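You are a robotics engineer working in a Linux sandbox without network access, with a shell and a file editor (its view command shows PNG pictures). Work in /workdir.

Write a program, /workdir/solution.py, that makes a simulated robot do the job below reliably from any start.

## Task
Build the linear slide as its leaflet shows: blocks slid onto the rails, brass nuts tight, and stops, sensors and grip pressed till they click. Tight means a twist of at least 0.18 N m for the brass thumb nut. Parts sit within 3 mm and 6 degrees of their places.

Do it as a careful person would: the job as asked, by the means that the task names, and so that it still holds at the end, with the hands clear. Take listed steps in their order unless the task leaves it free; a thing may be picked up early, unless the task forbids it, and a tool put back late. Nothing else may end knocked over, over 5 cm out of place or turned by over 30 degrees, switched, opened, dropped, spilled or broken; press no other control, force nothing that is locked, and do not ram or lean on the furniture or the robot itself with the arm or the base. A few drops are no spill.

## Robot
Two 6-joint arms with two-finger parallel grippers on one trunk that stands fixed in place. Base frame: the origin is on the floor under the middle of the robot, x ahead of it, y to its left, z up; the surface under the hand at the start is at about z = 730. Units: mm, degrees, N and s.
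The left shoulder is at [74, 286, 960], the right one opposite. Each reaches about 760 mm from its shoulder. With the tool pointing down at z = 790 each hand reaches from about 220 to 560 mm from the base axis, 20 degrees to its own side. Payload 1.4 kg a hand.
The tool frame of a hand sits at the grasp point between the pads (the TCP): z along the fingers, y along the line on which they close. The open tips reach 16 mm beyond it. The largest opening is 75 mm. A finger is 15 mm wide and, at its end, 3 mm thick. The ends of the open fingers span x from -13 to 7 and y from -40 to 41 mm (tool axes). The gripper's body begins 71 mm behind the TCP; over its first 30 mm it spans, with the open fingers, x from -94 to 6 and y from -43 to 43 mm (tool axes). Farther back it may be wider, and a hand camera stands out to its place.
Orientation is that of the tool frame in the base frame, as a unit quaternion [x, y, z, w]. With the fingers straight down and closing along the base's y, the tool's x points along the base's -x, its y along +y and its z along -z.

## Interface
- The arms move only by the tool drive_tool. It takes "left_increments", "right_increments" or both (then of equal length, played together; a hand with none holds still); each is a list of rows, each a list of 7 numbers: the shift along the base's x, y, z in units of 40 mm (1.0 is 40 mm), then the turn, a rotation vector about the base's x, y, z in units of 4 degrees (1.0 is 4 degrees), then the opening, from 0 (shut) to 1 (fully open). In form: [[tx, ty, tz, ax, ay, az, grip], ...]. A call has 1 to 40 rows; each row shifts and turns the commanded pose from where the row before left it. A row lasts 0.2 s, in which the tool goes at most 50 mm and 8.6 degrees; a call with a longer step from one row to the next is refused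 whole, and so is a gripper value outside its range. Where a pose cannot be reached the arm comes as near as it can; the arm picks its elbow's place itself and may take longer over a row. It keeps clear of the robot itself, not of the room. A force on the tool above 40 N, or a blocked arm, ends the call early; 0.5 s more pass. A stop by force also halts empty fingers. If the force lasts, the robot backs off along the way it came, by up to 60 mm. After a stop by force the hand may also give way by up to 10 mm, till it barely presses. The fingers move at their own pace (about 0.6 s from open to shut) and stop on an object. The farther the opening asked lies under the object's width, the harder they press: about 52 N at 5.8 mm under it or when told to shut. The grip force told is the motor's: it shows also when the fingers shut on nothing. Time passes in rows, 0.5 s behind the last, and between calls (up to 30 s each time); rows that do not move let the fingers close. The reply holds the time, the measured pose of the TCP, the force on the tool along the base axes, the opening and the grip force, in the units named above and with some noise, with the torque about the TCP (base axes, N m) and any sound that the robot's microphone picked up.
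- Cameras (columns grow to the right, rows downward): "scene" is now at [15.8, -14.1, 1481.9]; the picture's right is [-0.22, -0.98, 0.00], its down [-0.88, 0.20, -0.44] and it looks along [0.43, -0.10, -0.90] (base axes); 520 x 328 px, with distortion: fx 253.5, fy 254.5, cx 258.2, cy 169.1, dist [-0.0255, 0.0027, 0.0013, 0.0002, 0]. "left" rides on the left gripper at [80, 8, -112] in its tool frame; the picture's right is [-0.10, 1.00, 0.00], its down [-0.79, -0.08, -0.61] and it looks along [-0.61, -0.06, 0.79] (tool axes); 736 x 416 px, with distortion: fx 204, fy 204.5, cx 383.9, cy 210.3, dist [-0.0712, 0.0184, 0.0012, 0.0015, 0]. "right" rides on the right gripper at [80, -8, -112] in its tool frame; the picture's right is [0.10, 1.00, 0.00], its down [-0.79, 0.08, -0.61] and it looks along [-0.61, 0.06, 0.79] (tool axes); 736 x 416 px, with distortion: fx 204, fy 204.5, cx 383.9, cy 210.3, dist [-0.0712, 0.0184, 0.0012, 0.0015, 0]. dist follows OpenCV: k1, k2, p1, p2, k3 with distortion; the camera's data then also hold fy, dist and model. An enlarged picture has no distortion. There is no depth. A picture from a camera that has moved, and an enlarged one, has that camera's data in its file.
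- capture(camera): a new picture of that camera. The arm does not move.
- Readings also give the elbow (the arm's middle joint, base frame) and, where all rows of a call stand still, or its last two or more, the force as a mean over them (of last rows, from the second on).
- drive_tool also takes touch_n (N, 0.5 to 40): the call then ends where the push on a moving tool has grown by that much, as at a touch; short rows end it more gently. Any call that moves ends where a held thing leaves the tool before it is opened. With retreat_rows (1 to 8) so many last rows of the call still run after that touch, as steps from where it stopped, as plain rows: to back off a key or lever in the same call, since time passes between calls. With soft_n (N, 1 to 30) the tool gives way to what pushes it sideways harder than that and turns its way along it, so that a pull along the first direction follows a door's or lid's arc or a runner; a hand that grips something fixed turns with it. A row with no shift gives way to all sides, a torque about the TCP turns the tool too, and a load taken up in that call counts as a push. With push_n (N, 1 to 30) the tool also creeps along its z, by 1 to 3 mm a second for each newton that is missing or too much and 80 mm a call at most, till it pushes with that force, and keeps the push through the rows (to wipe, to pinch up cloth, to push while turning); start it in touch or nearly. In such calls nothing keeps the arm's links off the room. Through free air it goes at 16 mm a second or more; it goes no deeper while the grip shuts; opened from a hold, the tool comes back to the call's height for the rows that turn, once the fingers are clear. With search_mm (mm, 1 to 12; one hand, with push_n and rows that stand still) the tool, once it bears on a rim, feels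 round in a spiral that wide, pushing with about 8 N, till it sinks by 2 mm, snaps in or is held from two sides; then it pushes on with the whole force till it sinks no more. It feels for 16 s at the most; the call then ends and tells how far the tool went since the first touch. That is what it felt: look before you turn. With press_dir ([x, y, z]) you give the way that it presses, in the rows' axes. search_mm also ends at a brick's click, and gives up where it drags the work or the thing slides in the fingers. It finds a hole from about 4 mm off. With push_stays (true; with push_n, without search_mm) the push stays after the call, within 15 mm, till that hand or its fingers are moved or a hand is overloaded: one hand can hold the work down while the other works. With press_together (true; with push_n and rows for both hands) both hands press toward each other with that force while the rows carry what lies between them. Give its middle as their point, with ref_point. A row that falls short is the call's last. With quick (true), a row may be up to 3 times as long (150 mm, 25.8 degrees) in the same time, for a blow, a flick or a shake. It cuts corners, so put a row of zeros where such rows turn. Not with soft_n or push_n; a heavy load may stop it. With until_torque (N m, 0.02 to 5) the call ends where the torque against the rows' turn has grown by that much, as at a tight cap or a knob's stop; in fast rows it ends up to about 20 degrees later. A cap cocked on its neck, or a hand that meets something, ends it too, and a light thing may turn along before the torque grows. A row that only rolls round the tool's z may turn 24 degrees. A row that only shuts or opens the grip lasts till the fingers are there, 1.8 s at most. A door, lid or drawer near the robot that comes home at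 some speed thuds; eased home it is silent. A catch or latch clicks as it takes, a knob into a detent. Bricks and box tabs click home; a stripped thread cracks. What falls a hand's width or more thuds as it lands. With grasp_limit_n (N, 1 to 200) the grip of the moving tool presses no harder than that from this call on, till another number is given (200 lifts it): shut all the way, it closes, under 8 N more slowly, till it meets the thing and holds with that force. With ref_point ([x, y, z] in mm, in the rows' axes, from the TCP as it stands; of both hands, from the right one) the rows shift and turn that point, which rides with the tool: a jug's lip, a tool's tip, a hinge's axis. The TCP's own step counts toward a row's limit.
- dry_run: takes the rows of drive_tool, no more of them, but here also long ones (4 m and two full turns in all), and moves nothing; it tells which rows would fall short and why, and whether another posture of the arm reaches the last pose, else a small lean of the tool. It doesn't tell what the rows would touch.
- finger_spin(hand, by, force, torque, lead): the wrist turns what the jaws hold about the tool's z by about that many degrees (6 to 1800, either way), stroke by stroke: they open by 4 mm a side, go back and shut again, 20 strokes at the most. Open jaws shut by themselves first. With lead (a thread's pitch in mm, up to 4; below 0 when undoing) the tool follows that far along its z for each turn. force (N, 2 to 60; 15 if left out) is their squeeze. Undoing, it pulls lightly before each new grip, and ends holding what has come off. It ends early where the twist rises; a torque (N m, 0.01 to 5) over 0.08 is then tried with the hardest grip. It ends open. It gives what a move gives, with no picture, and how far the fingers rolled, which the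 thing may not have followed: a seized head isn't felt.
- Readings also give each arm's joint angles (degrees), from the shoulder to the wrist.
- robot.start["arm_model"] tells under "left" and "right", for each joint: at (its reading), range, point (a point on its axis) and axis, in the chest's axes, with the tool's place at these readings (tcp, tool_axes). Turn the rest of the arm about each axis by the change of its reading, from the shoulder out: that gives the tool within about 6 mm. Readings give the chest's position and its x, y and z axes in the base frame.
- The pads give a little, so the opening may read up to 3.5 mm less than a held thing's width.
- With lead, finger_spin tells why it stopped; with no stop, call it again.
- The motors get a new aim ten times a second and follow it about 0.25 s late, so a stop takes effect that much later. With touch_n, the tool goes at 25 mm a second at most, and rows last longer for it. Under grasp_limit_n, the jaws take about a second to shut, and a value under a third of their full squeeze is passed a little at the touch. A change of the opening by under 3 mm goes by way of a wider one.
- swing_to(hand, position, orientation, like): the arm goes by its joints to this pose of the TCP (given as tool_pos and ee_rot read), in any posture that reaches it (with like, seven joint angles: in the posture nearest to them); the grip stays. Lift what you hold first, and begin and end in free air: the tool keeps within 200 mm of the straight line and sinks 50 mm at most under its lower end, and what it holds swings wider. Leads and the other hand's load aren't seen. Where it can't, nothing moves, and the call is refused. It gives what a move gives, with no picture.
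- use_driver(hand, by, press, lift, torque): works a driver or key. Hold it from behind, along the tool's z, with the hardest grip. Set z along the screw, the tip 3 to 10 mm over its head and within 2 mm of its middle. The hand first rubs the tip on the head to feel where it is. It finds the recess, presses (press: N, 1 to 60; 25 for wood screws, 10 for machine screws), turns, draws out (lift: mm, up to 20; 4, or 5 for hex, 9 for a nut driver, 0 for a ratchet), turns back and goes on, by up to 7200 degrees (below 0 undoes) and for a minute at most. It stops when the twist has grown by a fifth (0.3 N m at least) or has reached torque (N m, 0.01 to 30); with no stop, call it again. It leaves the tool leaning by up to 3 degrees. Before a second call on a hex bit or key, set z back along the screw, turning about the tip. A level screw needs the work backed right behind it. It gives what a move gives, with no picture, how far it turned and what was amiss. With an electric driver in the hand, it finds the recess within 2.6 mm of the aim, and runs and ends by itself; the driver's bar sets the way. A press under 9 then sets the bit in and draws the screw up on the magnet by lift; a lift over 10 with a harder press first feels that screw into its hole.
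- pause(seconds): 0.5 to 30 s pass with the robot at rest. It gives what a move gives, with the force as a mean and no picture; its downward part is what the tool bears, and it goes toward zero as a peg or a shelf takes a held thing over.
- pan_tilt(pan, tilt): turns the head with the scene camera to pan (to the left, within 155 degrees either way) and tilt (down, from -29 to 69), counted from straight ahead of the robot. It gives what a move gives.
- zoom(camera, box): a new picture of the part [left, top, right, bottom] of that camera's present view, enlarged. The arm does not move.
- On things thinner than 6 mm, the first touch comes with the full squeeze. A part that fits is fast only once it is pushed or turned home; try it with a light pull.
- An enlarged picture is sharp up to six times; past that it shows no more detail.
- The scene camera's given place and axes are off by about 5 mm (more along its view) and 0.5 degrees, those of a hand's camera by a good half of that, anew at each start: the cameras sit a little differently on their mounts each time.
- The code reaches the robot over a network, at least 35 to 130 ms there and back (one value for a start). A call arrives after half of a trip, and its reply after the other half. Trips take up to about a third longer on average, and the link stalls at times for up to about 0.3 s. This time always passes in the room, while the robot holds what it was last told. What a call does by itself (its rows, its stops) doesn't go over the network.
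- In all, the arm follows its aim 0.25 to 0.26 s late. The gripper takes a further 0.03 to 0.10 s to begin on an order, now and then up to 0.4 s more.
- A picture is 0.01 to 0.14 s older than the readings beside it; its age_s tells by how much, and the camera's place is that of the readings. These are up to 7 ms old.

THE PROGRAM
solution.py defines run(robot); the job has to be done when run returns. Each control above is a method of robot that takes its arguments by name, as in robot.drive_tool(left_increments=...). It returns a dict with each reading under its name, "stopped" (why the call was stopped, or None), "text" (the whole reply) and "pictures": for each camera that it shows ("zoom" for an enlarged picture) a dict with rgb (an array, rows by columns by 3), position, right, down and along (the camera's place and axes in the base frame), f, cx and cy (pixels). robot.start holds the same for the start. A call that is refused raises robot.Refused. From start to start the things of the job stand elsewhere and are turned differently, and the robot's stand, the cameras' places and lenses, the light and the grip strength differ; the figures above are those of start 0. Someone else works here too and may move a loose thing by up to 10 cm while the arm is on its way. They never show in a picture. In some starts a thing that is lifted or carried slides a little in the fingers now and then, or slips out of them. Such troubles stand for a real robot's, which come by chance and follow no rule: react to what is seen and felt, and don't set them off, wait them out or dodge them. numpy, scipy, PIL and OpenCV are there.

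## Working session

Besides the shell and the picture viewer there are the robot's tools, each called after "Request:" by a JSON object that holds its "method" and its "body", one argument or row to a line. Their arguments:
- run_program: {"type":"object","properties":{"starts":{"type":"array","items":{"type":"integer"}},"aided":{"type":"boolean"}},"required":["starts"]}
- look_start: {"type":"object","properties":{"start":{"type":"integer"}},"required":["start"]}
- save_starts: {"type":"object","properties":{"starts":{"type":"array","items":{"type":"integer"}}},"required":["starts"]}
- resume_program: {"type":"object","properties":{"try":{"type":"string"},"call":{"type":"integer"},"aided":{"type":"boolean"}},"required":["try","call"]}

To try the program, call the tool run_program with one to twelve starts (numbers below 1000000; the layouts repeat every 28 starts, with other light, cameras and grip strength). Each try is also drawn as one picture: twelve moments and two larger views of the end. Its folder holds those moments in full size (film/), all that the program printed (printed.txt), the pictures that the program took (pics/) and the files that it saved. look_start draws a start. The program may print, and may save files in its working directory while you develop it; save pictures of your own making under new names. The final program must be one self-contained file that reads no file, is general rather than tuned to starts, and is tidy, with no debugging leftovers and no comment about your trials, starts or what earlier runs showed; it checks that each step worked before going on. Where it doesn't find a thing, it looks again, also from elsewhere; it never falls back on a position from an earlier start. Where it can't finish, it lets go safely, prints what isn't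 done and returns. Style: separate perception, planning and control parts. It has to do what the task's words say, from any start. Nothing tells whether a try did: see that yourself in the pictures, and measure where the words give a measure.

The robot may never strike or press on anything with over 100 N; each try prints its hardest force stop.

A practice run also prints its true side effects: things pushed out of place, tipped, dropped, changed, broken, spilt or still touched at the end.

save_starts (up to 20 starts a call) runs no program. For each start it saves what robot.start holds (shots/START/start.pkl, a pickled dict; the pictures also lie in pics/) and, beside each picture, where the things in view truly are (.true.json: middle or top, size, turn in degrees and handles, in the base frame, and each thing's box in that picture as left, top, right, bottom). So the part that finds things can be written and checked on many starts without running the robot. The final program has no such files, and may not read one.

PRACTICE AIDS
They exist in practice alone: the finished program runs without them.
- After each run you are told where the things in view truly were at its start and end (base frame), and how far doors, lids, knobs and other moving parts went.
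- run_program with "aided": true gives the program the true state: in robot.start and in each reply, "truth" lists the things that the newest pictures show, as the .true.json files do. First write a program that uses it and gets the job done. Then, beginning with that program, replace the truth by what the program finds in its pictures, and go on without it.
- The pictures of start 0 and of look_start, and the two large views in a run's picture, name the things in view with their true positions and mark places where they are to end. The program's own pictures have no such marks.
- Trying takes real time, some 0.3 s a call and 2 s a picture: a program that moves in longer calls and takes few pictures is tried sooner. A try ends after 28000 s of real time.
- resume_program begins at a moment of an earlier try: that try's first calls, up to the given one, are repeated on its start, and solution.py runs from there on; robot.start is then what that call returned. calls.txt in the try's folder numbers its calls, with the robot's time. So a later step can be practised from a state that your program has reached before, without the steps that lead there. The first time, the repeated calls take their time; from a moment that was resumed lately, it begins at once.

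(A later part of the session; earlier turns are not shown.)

```bash
cd /workdir && cat src/p0_head.py src/p1_shapes.py src/p2_kinds.py
```

```text
"""Builds the linear slide of the leaflet with two soft arms.

Parts of this file: geometry and kinematics, part models, perception, planning, control, and the job.
Lengths are in mm. Poses are 4x4 matrices. Angles are in radians unless a name says otherwise.
"""
import functools
import itertools
import math

import cv2
import numpy as np

cv2.setNumThreads(1)

DEG = math.pi / 180
HANDS = ("left", "right")
MAT_Z = 730.0
UP = np.array([0.0, 0.0, 1.0])


# ---------------------------------------------------------------------------------------------------
# Geometry and kinematics
# ---------------------------------------------------------------------------------------------------

def norm(v):
    return float(np.linalg.norm(v))


def unit(v):
    v = np.asarray(v, float)
    return v / (np.linalg.norm(v, axis=-1, keepdims=True) + 1e-12)


def wrap(angle, period=2 * math.pi):
    return (angle + period / 2) % period - period / 2


def rot(vector):
    return cv2.Rodrigues(np.asarray(vector, float).reshape(3, 1))[0]


def rotvec(R):
    return cv2.Rodrigues(np.ascontiguousarray(R[:3, :3]))[0].ravel()


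def rot_x(a):
    c, s = math.cos(a), math.sin(a)
    return np.array([[1, 0, 0], [0, c, -s], [0, s, c]])


def rot_y(a):
    c, s = math.cos(a), math.sin(a)
    return np.array([[c, 0, s], [0, 1, 0], [-s, 0, c]])


def rot_z(a):
    c, s = math.cos(a), math.sin(a)
    return np.array([[c, -s, 0], [s, c, 0], [0, 0, 1]])


def pose(p=(0, 0, 0), R=None):
    T = np.eye(4)
    T[:3, 3] = p
    if R is not None:
        T[:3, :3] = R
    return T


def flat_pose(x, y, z=0.0, yaw=0.0):
    return pose((x, y, z), rot_z(yaw))


def inv(T):
    return np.linalg.inv(T)


def apply(T, points):
    return np.asarray(points, float) @ T[:3, :3].T + T[:3, 3]


def apply_all(poses, points):
    return np.asarray(points, float) @ poses[:, :3, :3].transpose(0, 2, 1) + poses[:, None, :3, 3]


def shifted(T, by):
    return pose(by) @ T


def raised(T, by):
    return shifted(T, UP * by)


def turned(T, vector, about):
    """T turned by a rotation vector about a point."""
    R = rot(vector)
    return pose(about + R @ (T[:3, 3] - about), R @ T[:3, :3])


def nudged(T, twist):
    """T shifted by twist[:3] and turned about its own origin by twist[3:], both along the outer axes."""
    return pose(T[:3, 3] + twist[:3], rot(twist[3:]) @ T[:3, :3])


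def twist_between(A, B):
    """The twist that nudges A into B."""
    return np.r_[B[:3, 3] - A[:3, 3], rotvec(B[:3, :3] @ A[:3, :3].T)]


def between(A, B, share):
    return nudged(A, share * twist_between(A, B))


def apart(A, B):
    return norm(A[:3, 3] - B[:3, 3])


def yaw_of(T):
    return math.atan2(T[1, 0], T[0, 0])


def tilt_of(T):
    return math.acos(np.clip(T[2, 2], -1, 1))


def quat_matrix(q):
    x, y, z, w = unit(q)
    return np.array([[1 - 2 * (y * y + z * z), 2 * (x * y - z * w), 2 * (x * z + y * w)],
                     [2 * (x * y + z * w), 1 - 2 * (x * x + z * z), 2 * (y * z - x * w)],
                     [2 * (x * z - y * w), 2 * (y * z + x * w), 1 - 2 * (x * x + y * y)]])


TOOL_DOWN = np.diag([-1.0, 1.0, -1.0])


def tool_rotation(heading, lean=0.0, roll=0.0):
    """Fingers down, facing the heading, with their tips swung ahead by lean and sideways by roll."""
    return rot_z(heading) @ rot_x(roll) @ rot_y(-lean) @ TOOL_DOWN


def heading_of(T):
    return math.atan2(-T[0, 1], T[1, 1])


class Kinematics:
    """One arm. Its joints: swing, shoulder, elbow, wrist pitch, wrist yaw and roll."""

    SHOULDER, UPPER, FORE, WRIST = 20.0, 264.0, (245.0, 60.0), 74.0
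    TCP = np.array([-44.0, 0.0, -166.3])

    def __init__(self, hand):
        side = 1 if hand == "left" else -1
        self.base = np.array([60.0, 300.0 * side, 960.0])
        self.sign = np.array([-side, 1, 1, 1, side, side])
        ends = np.array([self.from_readings([-148, -88, 0, 2, -88, 2, -118]),
                         self.from_readings([173, 118, 0, 175, 88, 178, 118])])
        self.low, self.high = ends.min(0), ends.max(0)

    def from_readings(self, degrees):
        return (np.delete(np.asarray(degrees, float), 2) - [0, 0, 90, 90, 90, 0]) * self.sign * DEG

    def chain(self, q):
        """The tool's pose, and a point and the direction of each joint's axis."""
        R0 = rot_z(q[0])
        shoulder = self.base + R0[:, 0] * self.SHOULDER
        elbow = shoulder + R0 @ rot_y(q[1])[:, 2] * self.UPPER
        wrist = elbow + R0 @ rot_y(q[1] + q[2]) @ [self.FORE[0], 0, self.FORE[1]]
        R3 = R0 @ rot_y(q[1] + q[2] + q[3])
        centre = wrist - R3[:, 2] * self.WRIST
        R5 = R3 @ rot_x(q[4]) @ rot_z(q[5])
        points = np.array([self.base, shoulder, elbow, wrist, centre, centre])
        axes = np.array([UP, R0[:, 1], R0[:, 1], R0[:, 1], R3[:, 0], R5[:, 2]])
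        return pose(centre + R5 @ self.TCP, R5 @ TOOL_DOWN), points, axes

    def forward(self, q):
        return self.chain(q)[0]

    def jacobian(self, q, at=(0, 0, 0)):
        """The twist that each joint gives to a point of the tool."""
        T, points, axes = self.chain(q)
        return np.vstack([np.cross(axes, apply(T, at) - points).T, axes.T])

    def inverse(self, T):
        """Elbow-up joints for one or many poses, and the mm of stretch that the arm has left there."""
        R = T[..., :3, :3] @ TOOL_DOWN
        centre = T[..., :3, 3] - R @ self.TCP - self.base
        swing = np.arctan2(centre[..., 1], centre[..., 0])
        c, s = np.cos(swing)[..., None], np.sin(swing)[..., None]
        ahead, aside = c * R[..., 0, :] + s * R[..., 1, :], c * R[..., 1, :] - s * R[..., 0, :]
        yaw = np.arcsin(np.clip(-aside[..., 2], -1, 1))
        pitch, roll = np.arctan2(ahead[..., 2], R[..., 2, 2]), np.arctan2(aside[..., 0], aside[..., 1])
        r = np.hypot(centre[..., 0], centre[..., 1]) - self.SHOULDER + self.WRIST * np.sin(pitch)
        z = centre[..., 2] + self.WRIST * np.cos(pitch)
        span, fore = np.hypot(r, z), math.hypot(*self.FORE)
        bend = np.arccos(np.clip((span ** 2 - self.UPPER ** 2 - fore ** 2) / (2 * self.UPPER * fore), -1, 0.985))
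        shoulder = np.arctan2(r, z) - np.arctan2(fore * np.sin(bend), self.UPPER + fore * np.cos(bend))
        elbow = bend - math.atan2(*self.FORE)
        return np.stack([swing, shoulder, elbow, pitch - shoulder - elbow, yaw, roll], -1), self.UPPER + fore - span

    def room(self, q):
        """The least angle that a joint has left to an end of its range."""
        return np.minimum(q - self.low, self.high - q).min(-1)


# ---------------------------------------------------------------------------------------------------
# Models of the parts and of the gripper
# ---------------------------------------------------------------------------------------------------

UNSEEN = (0, 0)


def rectangle(length, width, z, x=0.0, y=0.0):
    return np.array([[x + a * length / 2, y + b * width / 2, z] for a, b in ((-1, -1), (1, -1), (1, 1), (-1, 1))])


def section(x, width, low, high):
    return np.array([[x, -width / 2, low], [x, width / 2, low], [x, width / 2, high], [x, -width / 2, high]])


def circle(radius, z, x=0.0, y=0.0, count=16):
    a = np.arange(count) * 2 * math.pi / count
    return np.column_stack([x + radius * np.cos(a), y + radius * np.sin(a), np.full(count, float(z))])


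class Shape:
    """Convex solids, which hide what is behind them, and sampled edges, which are looked for in pictures.

    An edge sample holds a point, a tangent, the normals of its two faces, the length that it stands for,
    and how well it shows as an outline and as a crease. A solid's tint tells whether it has the colour
    by which its part is found (1), may have it (0), or has another (-1).
    """

    def __init__(self):
        self.edges = np.zeros((0, 15))
        self.barrels, self.solids, self.patches = [], [], []
        self.corners = np.zeros((0, 3))
        self.tint = 1

    def tinted(self, tint):
        self.tint = tint
        return self

    def patch(self, corners, tint):
        self.patches.append((corners, tint))
        return self

    def _edge(self, points, tangents, first, second, length, outline, crease):
        columns = [np.broadcast_to(c, (len(points), 3))
                   for c in (points, tangents, first, second, (length, outline, crease))]
        self.edges = np.vstack([self.edges, np.hstack(columns)])

    def line(self, a, b, first=UP, second=UP, outline=1.0, crease=1.0):
        a, b = np.asarray(a, float), np.asarray(b, float)
        length = norm(b - a)
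        count = int(length / (1.2 if length > 100 else 0.6) + 0.01)
        if count > 0 and max(outline, crease) > 0:
            t = (np.arange(count)[:, None] + 0.5) / count
            self._edge(a + t * (b - a), unit(b - a), first, second, length / count, outline, crease)
        return self

    def ring(self, radius, z, x=0.0, y=0.0, below=(0, 1), above=(0, 1), outline=1.0, crease=1.0):
        """A circular edge; its faces' normals are given as (outward, upward)."""
        count = 12 * math.ceil(radius * 0.85)
        out = circle(1, 0, count=count)
        self._edge(out * radius + (x, y, z), np.cross(UP, out), out * below[0] + UP * below[1],
                   out * above[0] + UP * above[1], 2 * math.pi * radius / count, outline, crease)
        return self

    def prism(self, low, high, foot=(0.3, 0.3), sides=(0.6, 0.2), top=(1.0, 0.8)):
        """The convex solid between two polygons, with weights (outline, crease) for its three kinds of edges."""
        low, high = np.asarray(low, float), np.asarray(high, float)
        corners = np.vstack([low, high])
        middle, after = corners.mean(0), np.roll(np.arange(len(low)), -1)
        anchors = np.vstack([(low + high + low[after] + high[after]) / 4, low[:1], high[:1]])
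        normals = unit(np.vstack([np.cross(high[after] - low, high - low[after]),
                                  [np.cross(p[1] - p[0], p[2] - p[0]) for p in (low, high)]]))
        normals *= np.sign(np.sum(normals * (anchors - middle), 1))[:, None]
        self.solids.append((normals, np.sum(normals * anchors, 1), middle,
                            np.linalg.norm(corners - middle, axis=1).max()))
        self.corners = np.vstack([self.corners, corners])
        for i, j in enumerate(after):
            self.line(low[i], low[j], normals[i], normals[-2], *foot)
            self.line(high[i], high[j], normals[i], normals[-1], *top)
            self.line(low[j], high[j], normals[i], normals[j], *sides)
        return self.patch(corners, self.tint)

    def bulk(self, low, high):
        return self.prism(low, high, UNSEEN, UNSEEN, UNSEEN)

    def lathe(self, profile, x=0.0, y=0.0, foot=(0.3, 0.3), outline=1.0, crease=0.5):
        """A round solid about an upright axis; the profile lists (radius, z) upwards."""
        steps = list(zip(profile, profile[1:]))
        normals = [(0, -1)] + [unit((b[1] - a[1], a[0] - b[0])) for a, b in steps] + [(0, 1)]
        for i, (radius, z) in enumerate(profile):
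            self.ring(radius, z, x, y, normals[i], normals[i + 1], *(foot if i == 0 else (outline, crease)))
        for a, b in steps:
            self.bulk(circle(*a, x, y, 12), circle(*b, x, y, 12))
            if a[0] == b[0]:
                self.barrels.append((x, y, a[0], a[1], b[1], outline))
        return self

    def seen_edges(self, eye):
        """Points, tangents, lengths and weights of the edges that face an eye in the shape's frame."""
        e = self.edges
        sight = unit(eye - e[:, :3])
        first, second = np.sum(sight * e[:, 6:9], 1), np.sum(sight * e[:, 9:12], 1)
        weight = np.where(np.minimum(first, second) > 0, e[:, 14], e[:, 13]) * (np.maximum(first, second) > 0.1)
        parts = [np.column_stack([e[:, :6], e[:, 12], weight])[weight > 0]]
        for x, y, radius, low, high, outline in self.barrels:
            distance = math.hypot(eye[0] - x, eye[1] - y)
            if distance > radius * 1.2:
                z = np.arange(low + 0.3, high, 0.6)
                for side in (-1, 1):
                    a = math.atan2(eye[1] - y, eye[0] - x) + side * math.acos(radius / distance)
                    rows = np.tile([x + radius * math.cos(a), y + radius * math.sin(a), 0, 0, 0, 1, 0.6, outline],
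                                   (len(z), 1))
                    rows[:, 2] = z
                    parts.append(rows)
        return np.vstack(parts)

    def hides(self, eye, points, grow):
        """Which sight lines from the eye to the points pass through the shape, grown by some mm."""
        hidden = np.zeros(len(points), bool)
        sight = points - eye
        length = np.linalg.norm(sight, axis=1) + 1e-9
        for normals, offsets, middle, radius in self.solids:
            ahead = sight @ (middle - eye) / length
            miss = norm(middle - eye) ** 2 - ahead ** 2 + (ahead - np.clip(ahead, 0, length)) ** 2
            near = np.flatnonzero(miss < (radius + 2 * max(grow, 0)) ** 2)
            if len(near):
                rate = sight[near] @ normals.T
                t = (offsets + grow - normals @ eye) / np.where(np.abs(rate) < 1e-9, 1e-9, rate)
                enter, leave = np.where(rate < 0, t, 0).max(1), np.where(rate >= 0, t, 1).min(1)
                hidden[near] |= np.maximum(enter, 0) < np.minimum(leave, 1)
        return hidden


SIGNS = (-1, 1)
CORNERS = list(itertools.product(SIGNS, SIGNS))
BED_TOP, RAIL_Y, RAIL_HEIGHT, BLOCK_X, BLOCK_HEIGHT, TABLE_TOP, STOP_X = 14.0, 36.0, 14.0, 28.2, 22.0, 8.0, 86.0
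HOLDER_TOP, HOLDER_HOLES = 25.4, (-78.0, -26.0, 26.0, 78.0)
PIN_LENGTH, RIDE, ENTRY_X = 22.0, 2.0, 134.0


def bed_shape(pin=11.0, pin_r=2.4, scale_pin=11.0, tab=8.2, tab_l=15.0, tab_w=7.0, plate=12.0):
    top = BED_TOP
    shape = Shape().prism(rectangle(330, 170, top - plate), rectangle(330, 170, top), foot=(0.2, 0.2), top=(1, 0.5)).tinted(0)
    for a, b in CORNERS:
        shape.ring(2.95, top, a * STOP_X, b * RAIL_Y)
        shape.lathe([(pin_r, top), (pin_r, top + pin - 2), (1.5, top + pin)], a * 50, b * RAIL_Y, UNSEEN, 0.7, 1)
    for a in SIGNS:
        shape.lathe([(pin_r, top), (pin_r, top + scale_pin - 2), (1.5, top + scale_pin)], a * 62, -73, UNSEEN, 0.7, 1)
        shoulder = rectangle(tab_l, tab_w, top + tab - 2, a * 50, 73)
        shape.prism(rectangle(tab_l, tab_w, top, a * 50, 73), shoulder, sides=(0.3, 0))
        shape.prism(shoulder, rectangle(tab_l - 2, tab_w - 2, top + tab, a * 50, 73), foot=UNSEEN)
    return shape


def rail_shape(width=16.0, flat=97.8, tip=103.0, nose_w=12.3, nose_z=11.0, hole=2.9):
    shape = Shape().prism(rectangle(2 * flat, width, 12), rectangle(2 * flat, width, RAIL_HEIGHT), UNSEEN, UNSEEN)
    shape.tinted(0).bulk(rectangle(2 * flat, width, 0), rectangle(2 * flat, width, 12))
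    for a in SIGNS:
        shape.ring(hole, RAIL_HEIGHT, a * 50).ring(hole, RAIL_HEIGHT, a * STOP_X)
        shape.bulk(section(a * flat, width, 0, RAIL_HEIGHT), section(a * tip, nose_w, 0, nose_z))
        slope = unit((a * (RAIL_HEIGHT - nose_z), 0, tip - flat))
        shape.line((a * tip, -nose_w / 2, nose_z), (a * tip, nose_w / 2, nose_z), slope, slope)
        for b in SIGNS:
            shape.line((a * flat, b * width / 2, RAIL_HEIGHT), (a * tip, b * nose_w / 2, nose_z), slope, slope)
    return shape


def block_shape(length=56.0, width=34.0, steel=20.1, stud=2.8, tip=2.0, top=42.0, bevel=1.0, slot_w=17.2, slot_z=12.6,
                lip=4.0, neck=13.0):
    shape = Shape().tinted(0).prism(rectangle(length, width, 0), rectangle(length, width, BLOCK_HEIGHT), UNSEEN)
    shape.patch(rectangle(2 * steel, width, BLOCK_HEIGHT), -1)
    for a in SIGNS:
        end, out = a * length / 2, (a, 0, 0)
        shape.patch(np.vstack([section(x, width, 0, BLOCK_HEIGHT) for x in (end, a * steel)]), 1)
        shape.line((a * steel, -width / 2, BLOCK_HEIGHT), (a * steel, width / 2, BLOCK_HEIGHT))
        shape.line((end, -slot_w / 2, slot_z), (end, slot_w / 2, slot_z), out, out)
        for b in SIGNS:
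            outline = [(slot_w, slot_z), (slot_w, lip), (neck, lip), (neck, 0), (width, 0)]
            for (w0, z0), (w1, z1) in zip(outline, outline[1:]):
                shape.line((end, b * w0 / 2, z0), (end, b * w1 / 2, z1), out, out, 0, 0.3 if z0 else 0.8)
            side = (0, b, 0)
            shape.line((a * steel, b * width / 2, 0), (a * steel, b * width / 2, BLOCK_HEIGHT), side, side, 0, 0.5)
            shape.line((a * steel, b * width / 2, 0), (end, b * width / 2, 0), side, side, 0, 0.5)
    return shape.lathe([(stud, BLOCK_HEIGHT), (stud, top - bevel), (tip, top)], foot=UNSEEN, outline=0.6)


def table_shape(length=110.0, width=108.0, hole=3.85, post=7.0, tip=5.7, top=36.0, bevel=1.0):
    shape = Shape().prism(rectangle(length, width, 6), rectangle(length, width, TABLE_TOP), UNSEEN, UNSEEN)
    shape.tinted(0).bulk(rectangle(length, width, 0), rectangle(length, width, 6))
    for a, b in CORNERS:
        shape.ring(hole, TABLE_TOP, a * BLOCK_X, b * RAIL_Y, crease=2.0)
    return shape.lathe([(post, TABLE_TOP), (post, top - bevel), (tip, top)], foot=UNSEEN, outline=0.6)


def bar_shape(length=144.0, width=16.0, height=14.0, hole=2.9):
    shape = Shape().prism(rectangle(length, width, 0), rectangle(length, width, height), (0.5, 0.5), top=(1, 0.4))
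    return shape.ring(hole, height, 62).ring(hole, height, -62)


def nut_shape(radius=12.85, rim=12.2, low=4.0, top=14.5, bevel=0.8, hole=3.45, hub=7.0):
    shape = Shape().tinted(0).bulk(circle(hub, 0), circle(hub, low))
    shape.lathe([(radius, low), (radius, top - bevel), (rim, top)], foot=(0.5, 0.5))
    shape.ring(hole, top).ring(hole, 0, below=(0, -1), above=(0, -1)).ring(hub, 0, below=(0, -1), above=(0, -1))
    return shape.patch(circle(rim, top), 1)


def stop_shape(pin=2.5, tip=1.7, point=1.5, head=11.9, neck=22.0, bevel=2.5, rim=10.5, top=38.0):
    shape = Shape().tinted(-1).lathe([(tip, 0), (pin, point), (pin, neck)], foot=(0.5, 0.5), outline=0.7, crease=0.2)
    return shape.tinted(1).lathe([(head, neck), (head, top - bevel), (rim, top)], foot=(1, 0.6), crease=0.3)


def grip_shape(radius=12.9, shoulder=20.0, rim=9.0, top=26.0):
    shape = Shape().tinted(0).lathe([(radius, 0), (radius, shoulder), (rim, top)], foot=(0.3, 0.3), crease=0.2)
    shape.patch(circle(rim + 1, top - 1), 1)
    return shape.ring(7.5, 0, below=(0, -1), above=(0, -1), crease=0.5)


def sensor_shape(length=28.0, width=16.0, top=25.4, lamp=2.5, lamp_z=26.0):
    return Shape().prism(rectangle(length, width, 0), rectangle(length, width, top), (0.6, 0.6)).ring(lamp, lamp_z)


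def holder_shape():
    shape = Shape().prism(rectangle(190, 40, 0), rectangle(190, 40, HOLDER_TOP))
    for x in HOLDER_HOLES:
        shape.ring(3.35, HOLDER_TOP, x, crease=2.0)
    return shape


def box(length, width, low, high, x=0.0, y=0.0):
    """A volume: its middle, its half sizes, and the radius by which it is widened sideways."""
    return np.array([x, y, (low + high) / 2, length / 2, width / 2, (high - low) / 2, 0])


def drum(radius, low, high, x=0.0, y=0.0):
    return np.array([x, y, (low + high) / 2, 0, 0, (high - low) / 2, radius])


class Hold:
    """A way to pinch a part: where, across which of its axes and how wide, and how much worse it is than the best."""

    def __init__(self, centre, axis, width, cost=0.0, round_about=False):
        self.centre, self.axis, self.width, self.cost = np.array(centre, float), axis, width, cost
        self.round_about = round_about


class Kind:
    """A sort of thing. It looks the same after a turn by 1/folds of a circle about its z; round things have 0 folds."""

    def __init__(self, name, count, colour, folds, shape, volumes, holds=(), tumbles=(), weight=0.0):
        self.name, self.count, self.colour, self.folds = name, count, colour, folds
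        self.shape, self.volumes, self.holds, self.weight = shape, volumes, holds, weight
        self.middle = volumes[0][:3]
        self.size = 2 * np.linalg.norm(shape.corners - self.middle, axis=1).max()
        self.rests = [self.resting(R) for R in (np.eye(3), *tumbles)]

    def resting(self, R):
        """The pose with this rotation that lies on z = 0 with its middle over the origin."""
        middle = R @ self.middle
        return pose((-middle[0], -middle[1], -(self.shape.corners @ R[2]).min()), R)


ON_SIDE, ON_END, ON_HEAD = rot_x(90 * DEG), rot_y(90 * DEG), rot_y(180 * DEG)

BED = Kind("bed", 1, "dark", 1, bed_shape(),
           [box(330, 170, 0, BED_TOP)] + [drum(2.5, 0, 25, a * 50, b * RAIL_Y) for a, b in CORNERS]
           + [drum(2.5, 0, 25, a * 62, -73) for a in SIGNS] + [box(15, 7, 0, 22.5, a * 50, 73) for a in SIGNS])
HOLDER = Kind("holder", 1, "wood", 2, holder_shape(), [box(190, 40, 0, HOLDER_TOP)])
RAIL = Kind("rail", 2, "light", 2, rail_shape(), [box(206, 16, 0, RAIL_HEIGHT)],
            [Hold((x, 0, 11), "y", 16, (x / 30) ** 2) for x in (0, -20, 20, -40, 40, -65, 65)], weight=3.0)
BLOCK = Kind("block", 4, "green", 2, block_shape(), [box(56, 34, 0, BLOCK_HEIGHT), drum(3, 22, 42)],
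             [Hold((0, 0, 14), "y", 34), Hold((0, 0, 14), "x", 56, 1), Hold((0, 0, 33), "y", 5.6, 4, True)],
             [ON_SIDE, ON_END, rot_x(127 * DEG)], weight=1.2)
STOP = Kind("stop", 4, "red", 0, stop_shape(), [drum(12, PIN_LENGTH, 38), drum(2.5, 0, PIN_LENGTH)],
            [Hold((0, 0, 32.5), "y", 24), Hold((0, 0, 27.5), "y", 24, 0.5)], [ON_END, ON_HEAD, rot_y(66 * DEG)])
TABLE = Kind("table", 1, "light", 2, table_shape(), [box(110, 108, 0, TABLE_TOP), drum(7, 8, 36)],
             [Hold((0, 0, 24), "y", 14, 0, True)], weight=2.5)
NUT = Kind("nut", 4, "yellow", 0, nut_shape(), [drum(13, 0, 14.5)],
           [Hold((0, 0, 11), "y", 25.5), Hold((0, 0, 5), "y", 25.5, 1)], [ON_END, ON_HEAD])
GRIP = Kind("grip", 1, "dark", 0, grip_shape(), [drum(13, 0, 26)], [Hold((0, 0, 13), "y", 26)], [ON_END, ON_HEAD])
BLUE, YELLOW = (Kind(colour + " sensor", 1, colour, 2, sensor_shape(), [box(28, 16, 0, 25.4)],
                     [Hold((0, 0, 16), "x", 28), Hold((0, 0, 16), "y", 16, 0.3), Hold((0, 3, 16), "x", 28, 1.5)],
                     [ON_SIDE, ON_END, ON_HEAD]) for colour in ("blue", "yellow"))
BAR = Kind("scale bar", 1, "light", 1, bar_shape(), [box(144, 16, 0, 14)],
           [Hold((x, 0, 11), "y", 16, (x / 40) ** 2) for x in (0, -22, 22, -45, 45)])
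PART_KINDS = (TABLE, RAIL, BAR, BLOCK, STOP, YELLOW, NUT, BLUE, GRIP)

FULL_OPENING = 75.0
PINCH, TIP = np.array([-1.0, 0.0, 11.0]), np.array([0.0, 0.0, 16.0])
# A finger in sections along the tool's z: z, x of its far edge, its thickness at its near and at its far edge.
FINGER = np.array([[16.0, -5.7, 2.7, 2.7], [7.5, -14.3, 4.2, 3.2], [-11.3, -27.4, 7.6, 5.5], [-26.5, -35.5, 13.9, 8.0],
                   [-45.0, -66.0, 20.0, 12.0], [-56.0, -100.0, 23.5, 20.0], [-67.0, -100.0, 23.5, 23.5]])
FINGER_NEAR = 5.2


@functools.lru_cache(None)
def gripper_shape(opening):
    shape = Shape().bulk(rectangle(106, 130, -62, -44), rectangle(106, 130, -92, -44))
    shape.bulk(rectangle(70, 70, -92, -44), rectangle(70, 70, -220, -44))
    for a in SIGNS:
        y = opening / 2
        cuts = [np.array([[FINGER_NEAR, y, z], [FINGER_NEAR, y + thick, z], [far, y + thin, z], [far, y, z]])
                * (1, a, 1) for z, far, thick, thin in FINGER]
        for low, high in zip(cuts, cuts[1:]):
            shape.bulk(low, high)
        for low, high in zip(cuts[:3], cuts[1:]):
            shape.line(low[1], high[1], (1, 0, 0), (1, 0, 0)).line(low[3], high[3], (0, -a, 0), (0, -a, 0))
        shape.line(cuts[0][0], cuts[0][1], (1, 0, 0), (1, 0, 0), 3, 3)
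        shape.line(cuts[0][0], cuts[0][3], (0, -a, 0), (0, -a, 0))
    return shape


@functools.lru_cache(None)
def gripper_balls(opening):
    """Balls (x, y, z, radius) that cover the gripper's surface; all but the fingers' ends carry a margin."""
    balls = [(80, 0, -112, 22), (30, 0, -112, 12), (-44, 0, -125, 38), (-44, 0, -170, 45)]
    balls += [(x, y, -80, 14) for x in (-88, -44, 0) for y in (-38, 0, 38)]
    for z in (16, 12, 7.5, 2, -4, -11, -18, -26, -35, -45, -51, -56, -66):
        far, thick, thin = (np.interp(-z, -FINGER[:, 0], FINGER[:, i]) for i in (1, 2, 3))
        spots = [*np.linspace((FINGER_NEAR, thick), (far, thin), 3 if z > 0 else 4), (far, 0), (FINGER_NEAR, 0)]
        balls += [(x, a * (opening / 2 + y), z, max(-z / 10 - 2, 0)) for x, y in spots for a in SIGNS]
    return np.array(balls)


COARSE_BALLS = np.array([(-10, 0, -5, 38), (-25, 0, -55, 55), (-75, 0, -65, 55), (60, 0, -112, 60), (-44, 0, -150, 85)])


def guard_balls(opening):
    """Balls about the gripper that the robot's own controller keeps off its trunk."""
    corners = [(x, a * (opening / 2 + y), z, 15) for x, y, z in ((3, 23.5, -55), (-90, 24.5, -59), (0, 4.5, 16))
               for a in SIGNS]
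    return np.array([(80, 0, -112, 35), (-44, 0, -100, 45), (-44, 0, -166, 45), *corners])
```

```bash
cd /workdir && cat src/p3_view.py
```

```text
# ---------------------------------------------------------------------------------------------------
# Perception: laying models on pictures
# ---------------------------------------------------------------------------------------------------

class View:
    """A picture with its lens. Camera axes: x to the right, y down, z along the view."""

    def __init__(self, picture):
        self.rgb = np.ascontiguousarray(picture["rgb"], np.uint8)
        self.height, self.width = self.rgb.shape[:2]
        self.focal = np.array([picture["f"], picture.get("fy", picture["f"])], float)
        self.centre = np.array([picture["cx"], picture["cy"]], float)
        dist = picture.get("dist")
        self.dist = np.zeros(5) if dist is None else np.asarray(dist, float)
        u, _, vt = np.linalg.svd(np.column_stack([picture["right"], picture["down"], picture["along"]]))
        self.told = pose(picture["position"], u @ vt)
        self.pose = self.told.copy()
        self._slopes = {}

    def pixels(self, points):
        """Pixels of points given in the camera's frame."""
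        xy = points[..., :2] / np.maximum(points[..., 2:], 1.0)
        if self.dist.any():
            k1, k2, p1, p2, k3 = self.dist
            x, y = xy[..., 0], xy[..., 1]
            r2 = np.minimum(x * x + y * y, 9.0)
            gain = 1 + r2 * (k1 + r2 * (k2 + r2 * k3))
            xy = np.stack([x * gain + 2 * p1 * x * y + p2 * (r2 + 2 * x * x),
                           y * gain + p1 * (r2 + 2 * y * y) + 2 * p2 * x * y], -1)
        return xy * self.focal + self.centre

    def project(self, points):
        return self.pixels(apply(inv(self.pose), points))

    def rays(self, pixels):
        K = np.array([[self.focal[0], 0, self.centre[0]], [0, self.focal[1], self.centre[1]], [0, 0, 1]])
        stop = (cv2.TERM_CRITERIA_COUNT, 30, 0)
        xy = cv2.undistortPointsIter(np.asarray(pixels, float).reshape(-1, 1, 2), K, self.dist, None, None, stop)
        return np.c_[xy.reshape(-1, 2), np.ones(len(xy))] @ self.pose[:3, :3].T

    def on_level(self, pixels, z):
        rays, eye = self.rays(pixels), self.pose[:3, 3]
        return eye + rays * ((z - eye[2]) / rays[:, 2:])

    def scale_at(self, point):
        """Pixels per mm at a point."""
        return self.focal[0] / max((point - self.pose[:3, 3]) @ self.pose[:3, 2], 20.0)

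    def inside(self, pixels, border=2):
        return ((pixels[..., 0] >= border) & (pixels[..., 0] <= self.width - 1 - border)
                & (pixels[..., 1] >= border) & (pixels[..., 1] <= self.height - 1 - border))

    def slopes(self, blur):
        """Gradients of the picture's three channels, scaled so that dark edges count too."""
        if blur not in self._slopes:
            image = cv2.GaussianBlur(self.rgb.astype(np.float32), (0, 0), blur)
            level = cv2.blur(image.mean(2), (9, 9))[..., None]
            image = cv2.transform(image, np.array([[0.33, 0.34, 0.33], [1, -1, 0], [0.4, 0.4, -0.8]], np.float32))
            gain = (blur + 0.5) / 8 / np.sqrt((level + 25) / 125)
            self._slopes[blur] = (cv2.Sobel(image, -1, 1, 0) * gain, cv2.Sobel(image, -1, 0, 1) * gain)
        return self._slopes[blur]

    def contrast(self, pixels, normals, blur):
        """Strength of edges that run across the normals, at an array of pixels for each normal."""
        grid = pixels.astype(np.float32)
        gx, gy = (cv2.remap(g, grid, None, cv2.INTER_LINEAR) for g in self.slopes(blur))
        nx, ny = (normals[:, i, None, None].astype(np.float32) for i in (0, 1))
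        across = np.sqrt(np.sum((gx * nx + gy * ny) ** 2, -1))
        lengthwise = np.sqrt(np.sum((gy * nx - gx * ny) ** 2, -1))
        return np.maximum(across - 0.7 * lengthwise, 0)


class Body:
    """A shape at a pose; its blur is how far its outline may be off when it hides other things."""

    def __init__(self, shape, at, blur=0.7):
        self.shape, self.pose, self.blur = shape, at, blur

    def moved(self, motion):
        return Body(self.shape, motion @ self.pose, self.blur)

    def in_view(self, view):
        local = apply(inv(view.pose) @ self.pose, self.shape.corners)
        pixels = view.pixels(local)
        return local[:, 2].max() > 0 and np.all(pixels.max(0) > 0) and np.all(pixels.min(0) < (view.width, view.height))


def edge_samples(view, bodies, others=(), spacing=3.0):
    """Points, tangents and weights of the bodies' edges that the view should show."""
    rows, owners, eye = [np.zeros((0, 7))], [], view.pose[:3, 3]
    bodies = [body for body in bodies if body.in_view(view)]
    for body in bodies:
        e = body.shape.seen_edges(apply(inv(body.pose), eye))
        points, tangents = apply(body.pose, e[:, :3]), e[:, 3:6] @ body.pose[:3, :3].T
        pixels = view.project(points)
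        span = np.linalg.norm(view.project(points + tangents * e[:, 6:7]) - pixels, axis=1)
        span = np.minimum(span, spacing) * (view.inside(pixels, 3) & (unit(points - eye) @ view.pose[:3, 2] > 0.35))
        keep = np.diff(np.floor(np.r_[0, np.cumsum(span)] / spacing + 1e-6)) > 0
        rows.append(np.column_stack([points, tangents, e[:, 7]])[keep])
        owners += [id(body)] * int(keep.sum())
    rows, owners = np.vstack(rows), np.array(owners)
    for body in [other for other in others if other.in_view(view)] + bodies:
        back = inv(body.pose)
        local, local_eye, own = apply(back, rows[:, :3]), apply(back, eye), owners == id(body)
        hidden = np.zeros(len(rows), bool)
        for chosen, grow in ((own, -0.2), (~own, body.blur)):
            if chosen.any():
                hidden[chosen] = body.shape.hides(local_eye, local[chosen], grow)
        rows, owners = rows[~hidden], owners[~hidden]
    return rows[:, :3], rows[:, 3:6], rows[:, 6]


def image_edges(view, points, tangents):
    pixels = view.project(points)
    along = unit(view.project(points + 0.2 * tangents) - pixels)
    return pixels, np.column_stack([-along[:, 1], along[:, 0]])


def match_edges(view, pixels, normals, reach):
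    """For each sample the offsets and the quality of up to three picture edges across it."""
    blur = 0.7 if reach < 9 else 1.3
    step = 0.5 if reach < 5 else 1.0
    steps = np.arange(-reach - step, reach + 1.01 * step, step)
    value = view.contrast(pixels[:, None] + normals[:, None] * steps[:, None], normals, blur)
    before, mid, after = value[:, :-2], value[:, 1:-1], value[:, 2:]
    peaks = np.where((mid > before) & (mid >= after), mid, 0)
    best = np.argsort(-peaks, 1)[:, :3]
    before, mid, after, peaks = (np.take_along_axis(a, best, 1) for a in (before, mid, after, peaks))
    offsets = steps[1:-1][best] + step * np.clip((after - before) / (2 * (2 * mid - before - after) + 1e-6), -1, 1)
    quality = np.clip((peaks - 1.2) / 4.0, 0, 1) * np.sqrt(peaks / (peaks[:, :1] + 1e-6))
    return offsets, quality


def slack(shift, turn, axes=np.eye(4)):
    """The covariance of a twist, from its spreads in mm and degrees along the axes of a pose."""
    spread = np.r_[np.broadcast_to(shift, 3), np.broadcast_to(turn, 3) * DEG]
    root = np.kron(np.eye(2), axes[:3, :3]) * np.maximum(spread, [1e-3] * 3 + [1e-5] * 3)
    return root @ root.T


FIXED = slack(0.03, 0.01)


def motion_about(point, twist):
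    return nudged(pose(point), twist) @ pose(-point)


def pixel_rates(view, points, about):
    """How the points' pixels move with a twist about a point."""
    pixels = view.project(points)
    rate = np.stack([(view.project(points + 0.1 * axis) - pixels) / 0.1 for axis in np.eye(3)], -1)
    return np.concatenate([rate, np.cross((points - about)[:, None], rate)], -1)


class Fit:
    """A twist about a point that lays edges on a picture, with the share of them that it shows and their number."""

    def __init__(self, about, twist, cov, support=0.0, count=0.0):
        self.twist, self.cov, self.support, self.count = twist, cov, support, count
        self.motion = motion_about(about, twist)

    def good(self, support=0.6, count=25):
        return self.support >= support and self.count >= count


def align(view, samples, about, cov, twist, reaches):
    """Refines a twist, searching so many pixels to each side of the edges in each round."""
    home, home_tangents, weights = samples
    prior = np.linalg.inv(cov)
    for reach in reaches:
        motion = motion_about(about, twist)
        points = apply(motion, home)
        pixels, normals = image_edges(view, points, home_tangents @ motion[:3, :3].T)
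        J = np.einsum("ni,nij->nj", normals, pixel_rates(view, points, about + twist[:3]))
        offsets, quality = match_edges(view, pixels, normals, reach)
        step = np.zeros(6)
        for scale in np.geomspace(reach * 0.8, max(reach * 0.25, 0.7), 5):
            belief = quality / (1 + ((offsets - (J @ step)[:, None]) / scale) ** 2) ** 2
            pick = (np.arange(len(J)), belief.argmax(1))
            w = weights * belief[pick] * 0.25 / scale ** 2
            info = (J.T * w) @ J + prior
            step = np.linalg.solve(info, (J.T * w) @ offsets[pick] - prior @ twist)
        twist = twist + step
    close = quality * (np.abs(offsets - (J @ step)[:, None]) < 1.0 + 0.2 * view.scale_at(points.mean(0)))
    support = weights @ np.minimum(2 * close.max(1), 1) / weights.sum()
    return Fit(about, twist, np.linalg.inv(info), float(support), float(weights.sum()))


def likely_shifts(view, samples, spread):
    """The shifts in pixels, within a covariance, that bring most edges onto edges of the picture."""
    points, tangents, weights = (column[::len(column) // 200 + 1] for column in samples)
    pixels, normals = image_edges(view, points, tangents)
    reach = np.clip(3.2 * np.sqrt(np.diag(spread)), 2, 70)
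    step = max(1.5, reach.max() / 16)
    shifts = np.stack(np.meshgrid(*(np.arange(-int(r / step), int(r / step) + 1) * step for r in reach)), -1)
    flat = shifts.reshape(-1, 2)
    score = weights @ np.minimum(view.contrast(pixels[:, None] + flat, normals, 1.3 if step < 2.5 else 2.2), 8)
    score = score * (1 - 0.015 * np.sum(flat @ np.linalg.inv(spread) * flat, 1))
    score = score.reshape(shifts.shape[:2]).astype(np.float32)
    peaks = (score >= cv2.dilate(score, np.ones((3, 3)))) & (score >= min(0.75 * score.max(), score.max()))
    return shifts[peaks][np.argsort(-score[peaks])[:3]]


def locate(view, bodies, others, about, cov):
    """Fits bodies, which move as one by a twist of the given covariance, to a view."""
    samples = edge_samples(view, bodies, others)
    if len(samples[0]) < 8:
        return Fit(about, np.zeros(6), cov)
    rates = pixel_rates(view, samples[0], about)
    mean = rates.mean(0)
    spread = mean @ cov @ mean.T + 0.3 * np.eye(2)
    gain = cov @ mean.T @ np.linalg.inv(spread)
    rest = math.sqrt(max(np.einsum("nij,jk,nik->", rates, cov - gain @ mean @ cov, rates) / len(rates), 0))
    reaches = [reach for reach in (16, 10, 6) if reach < 3 * rest] + [4, 2.5]
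    best = None
    for shift in likely_shifts(view, samples, spread):
        fit = align(view, samples, about, cov, gain @ shift, reaches)
        if best is None or fit.support > best.support + 0.01:
            best = fit
        if best.support > 0.88:
            break
    if norm(mean @ best.twist) > 4:
        points, tangents, weights = edge_samples(view, [body.moved(best.motion) for body in bodies], others)
        if len(points) < 8:
            return Fit(about, np.zeros(6), cov)
        samples = (apply(inv(best.motion), points), tangents @ best.motion[:3, :3], weights)
    return align(view, samples, about, cov, best.twist, [2.5, 2])
```

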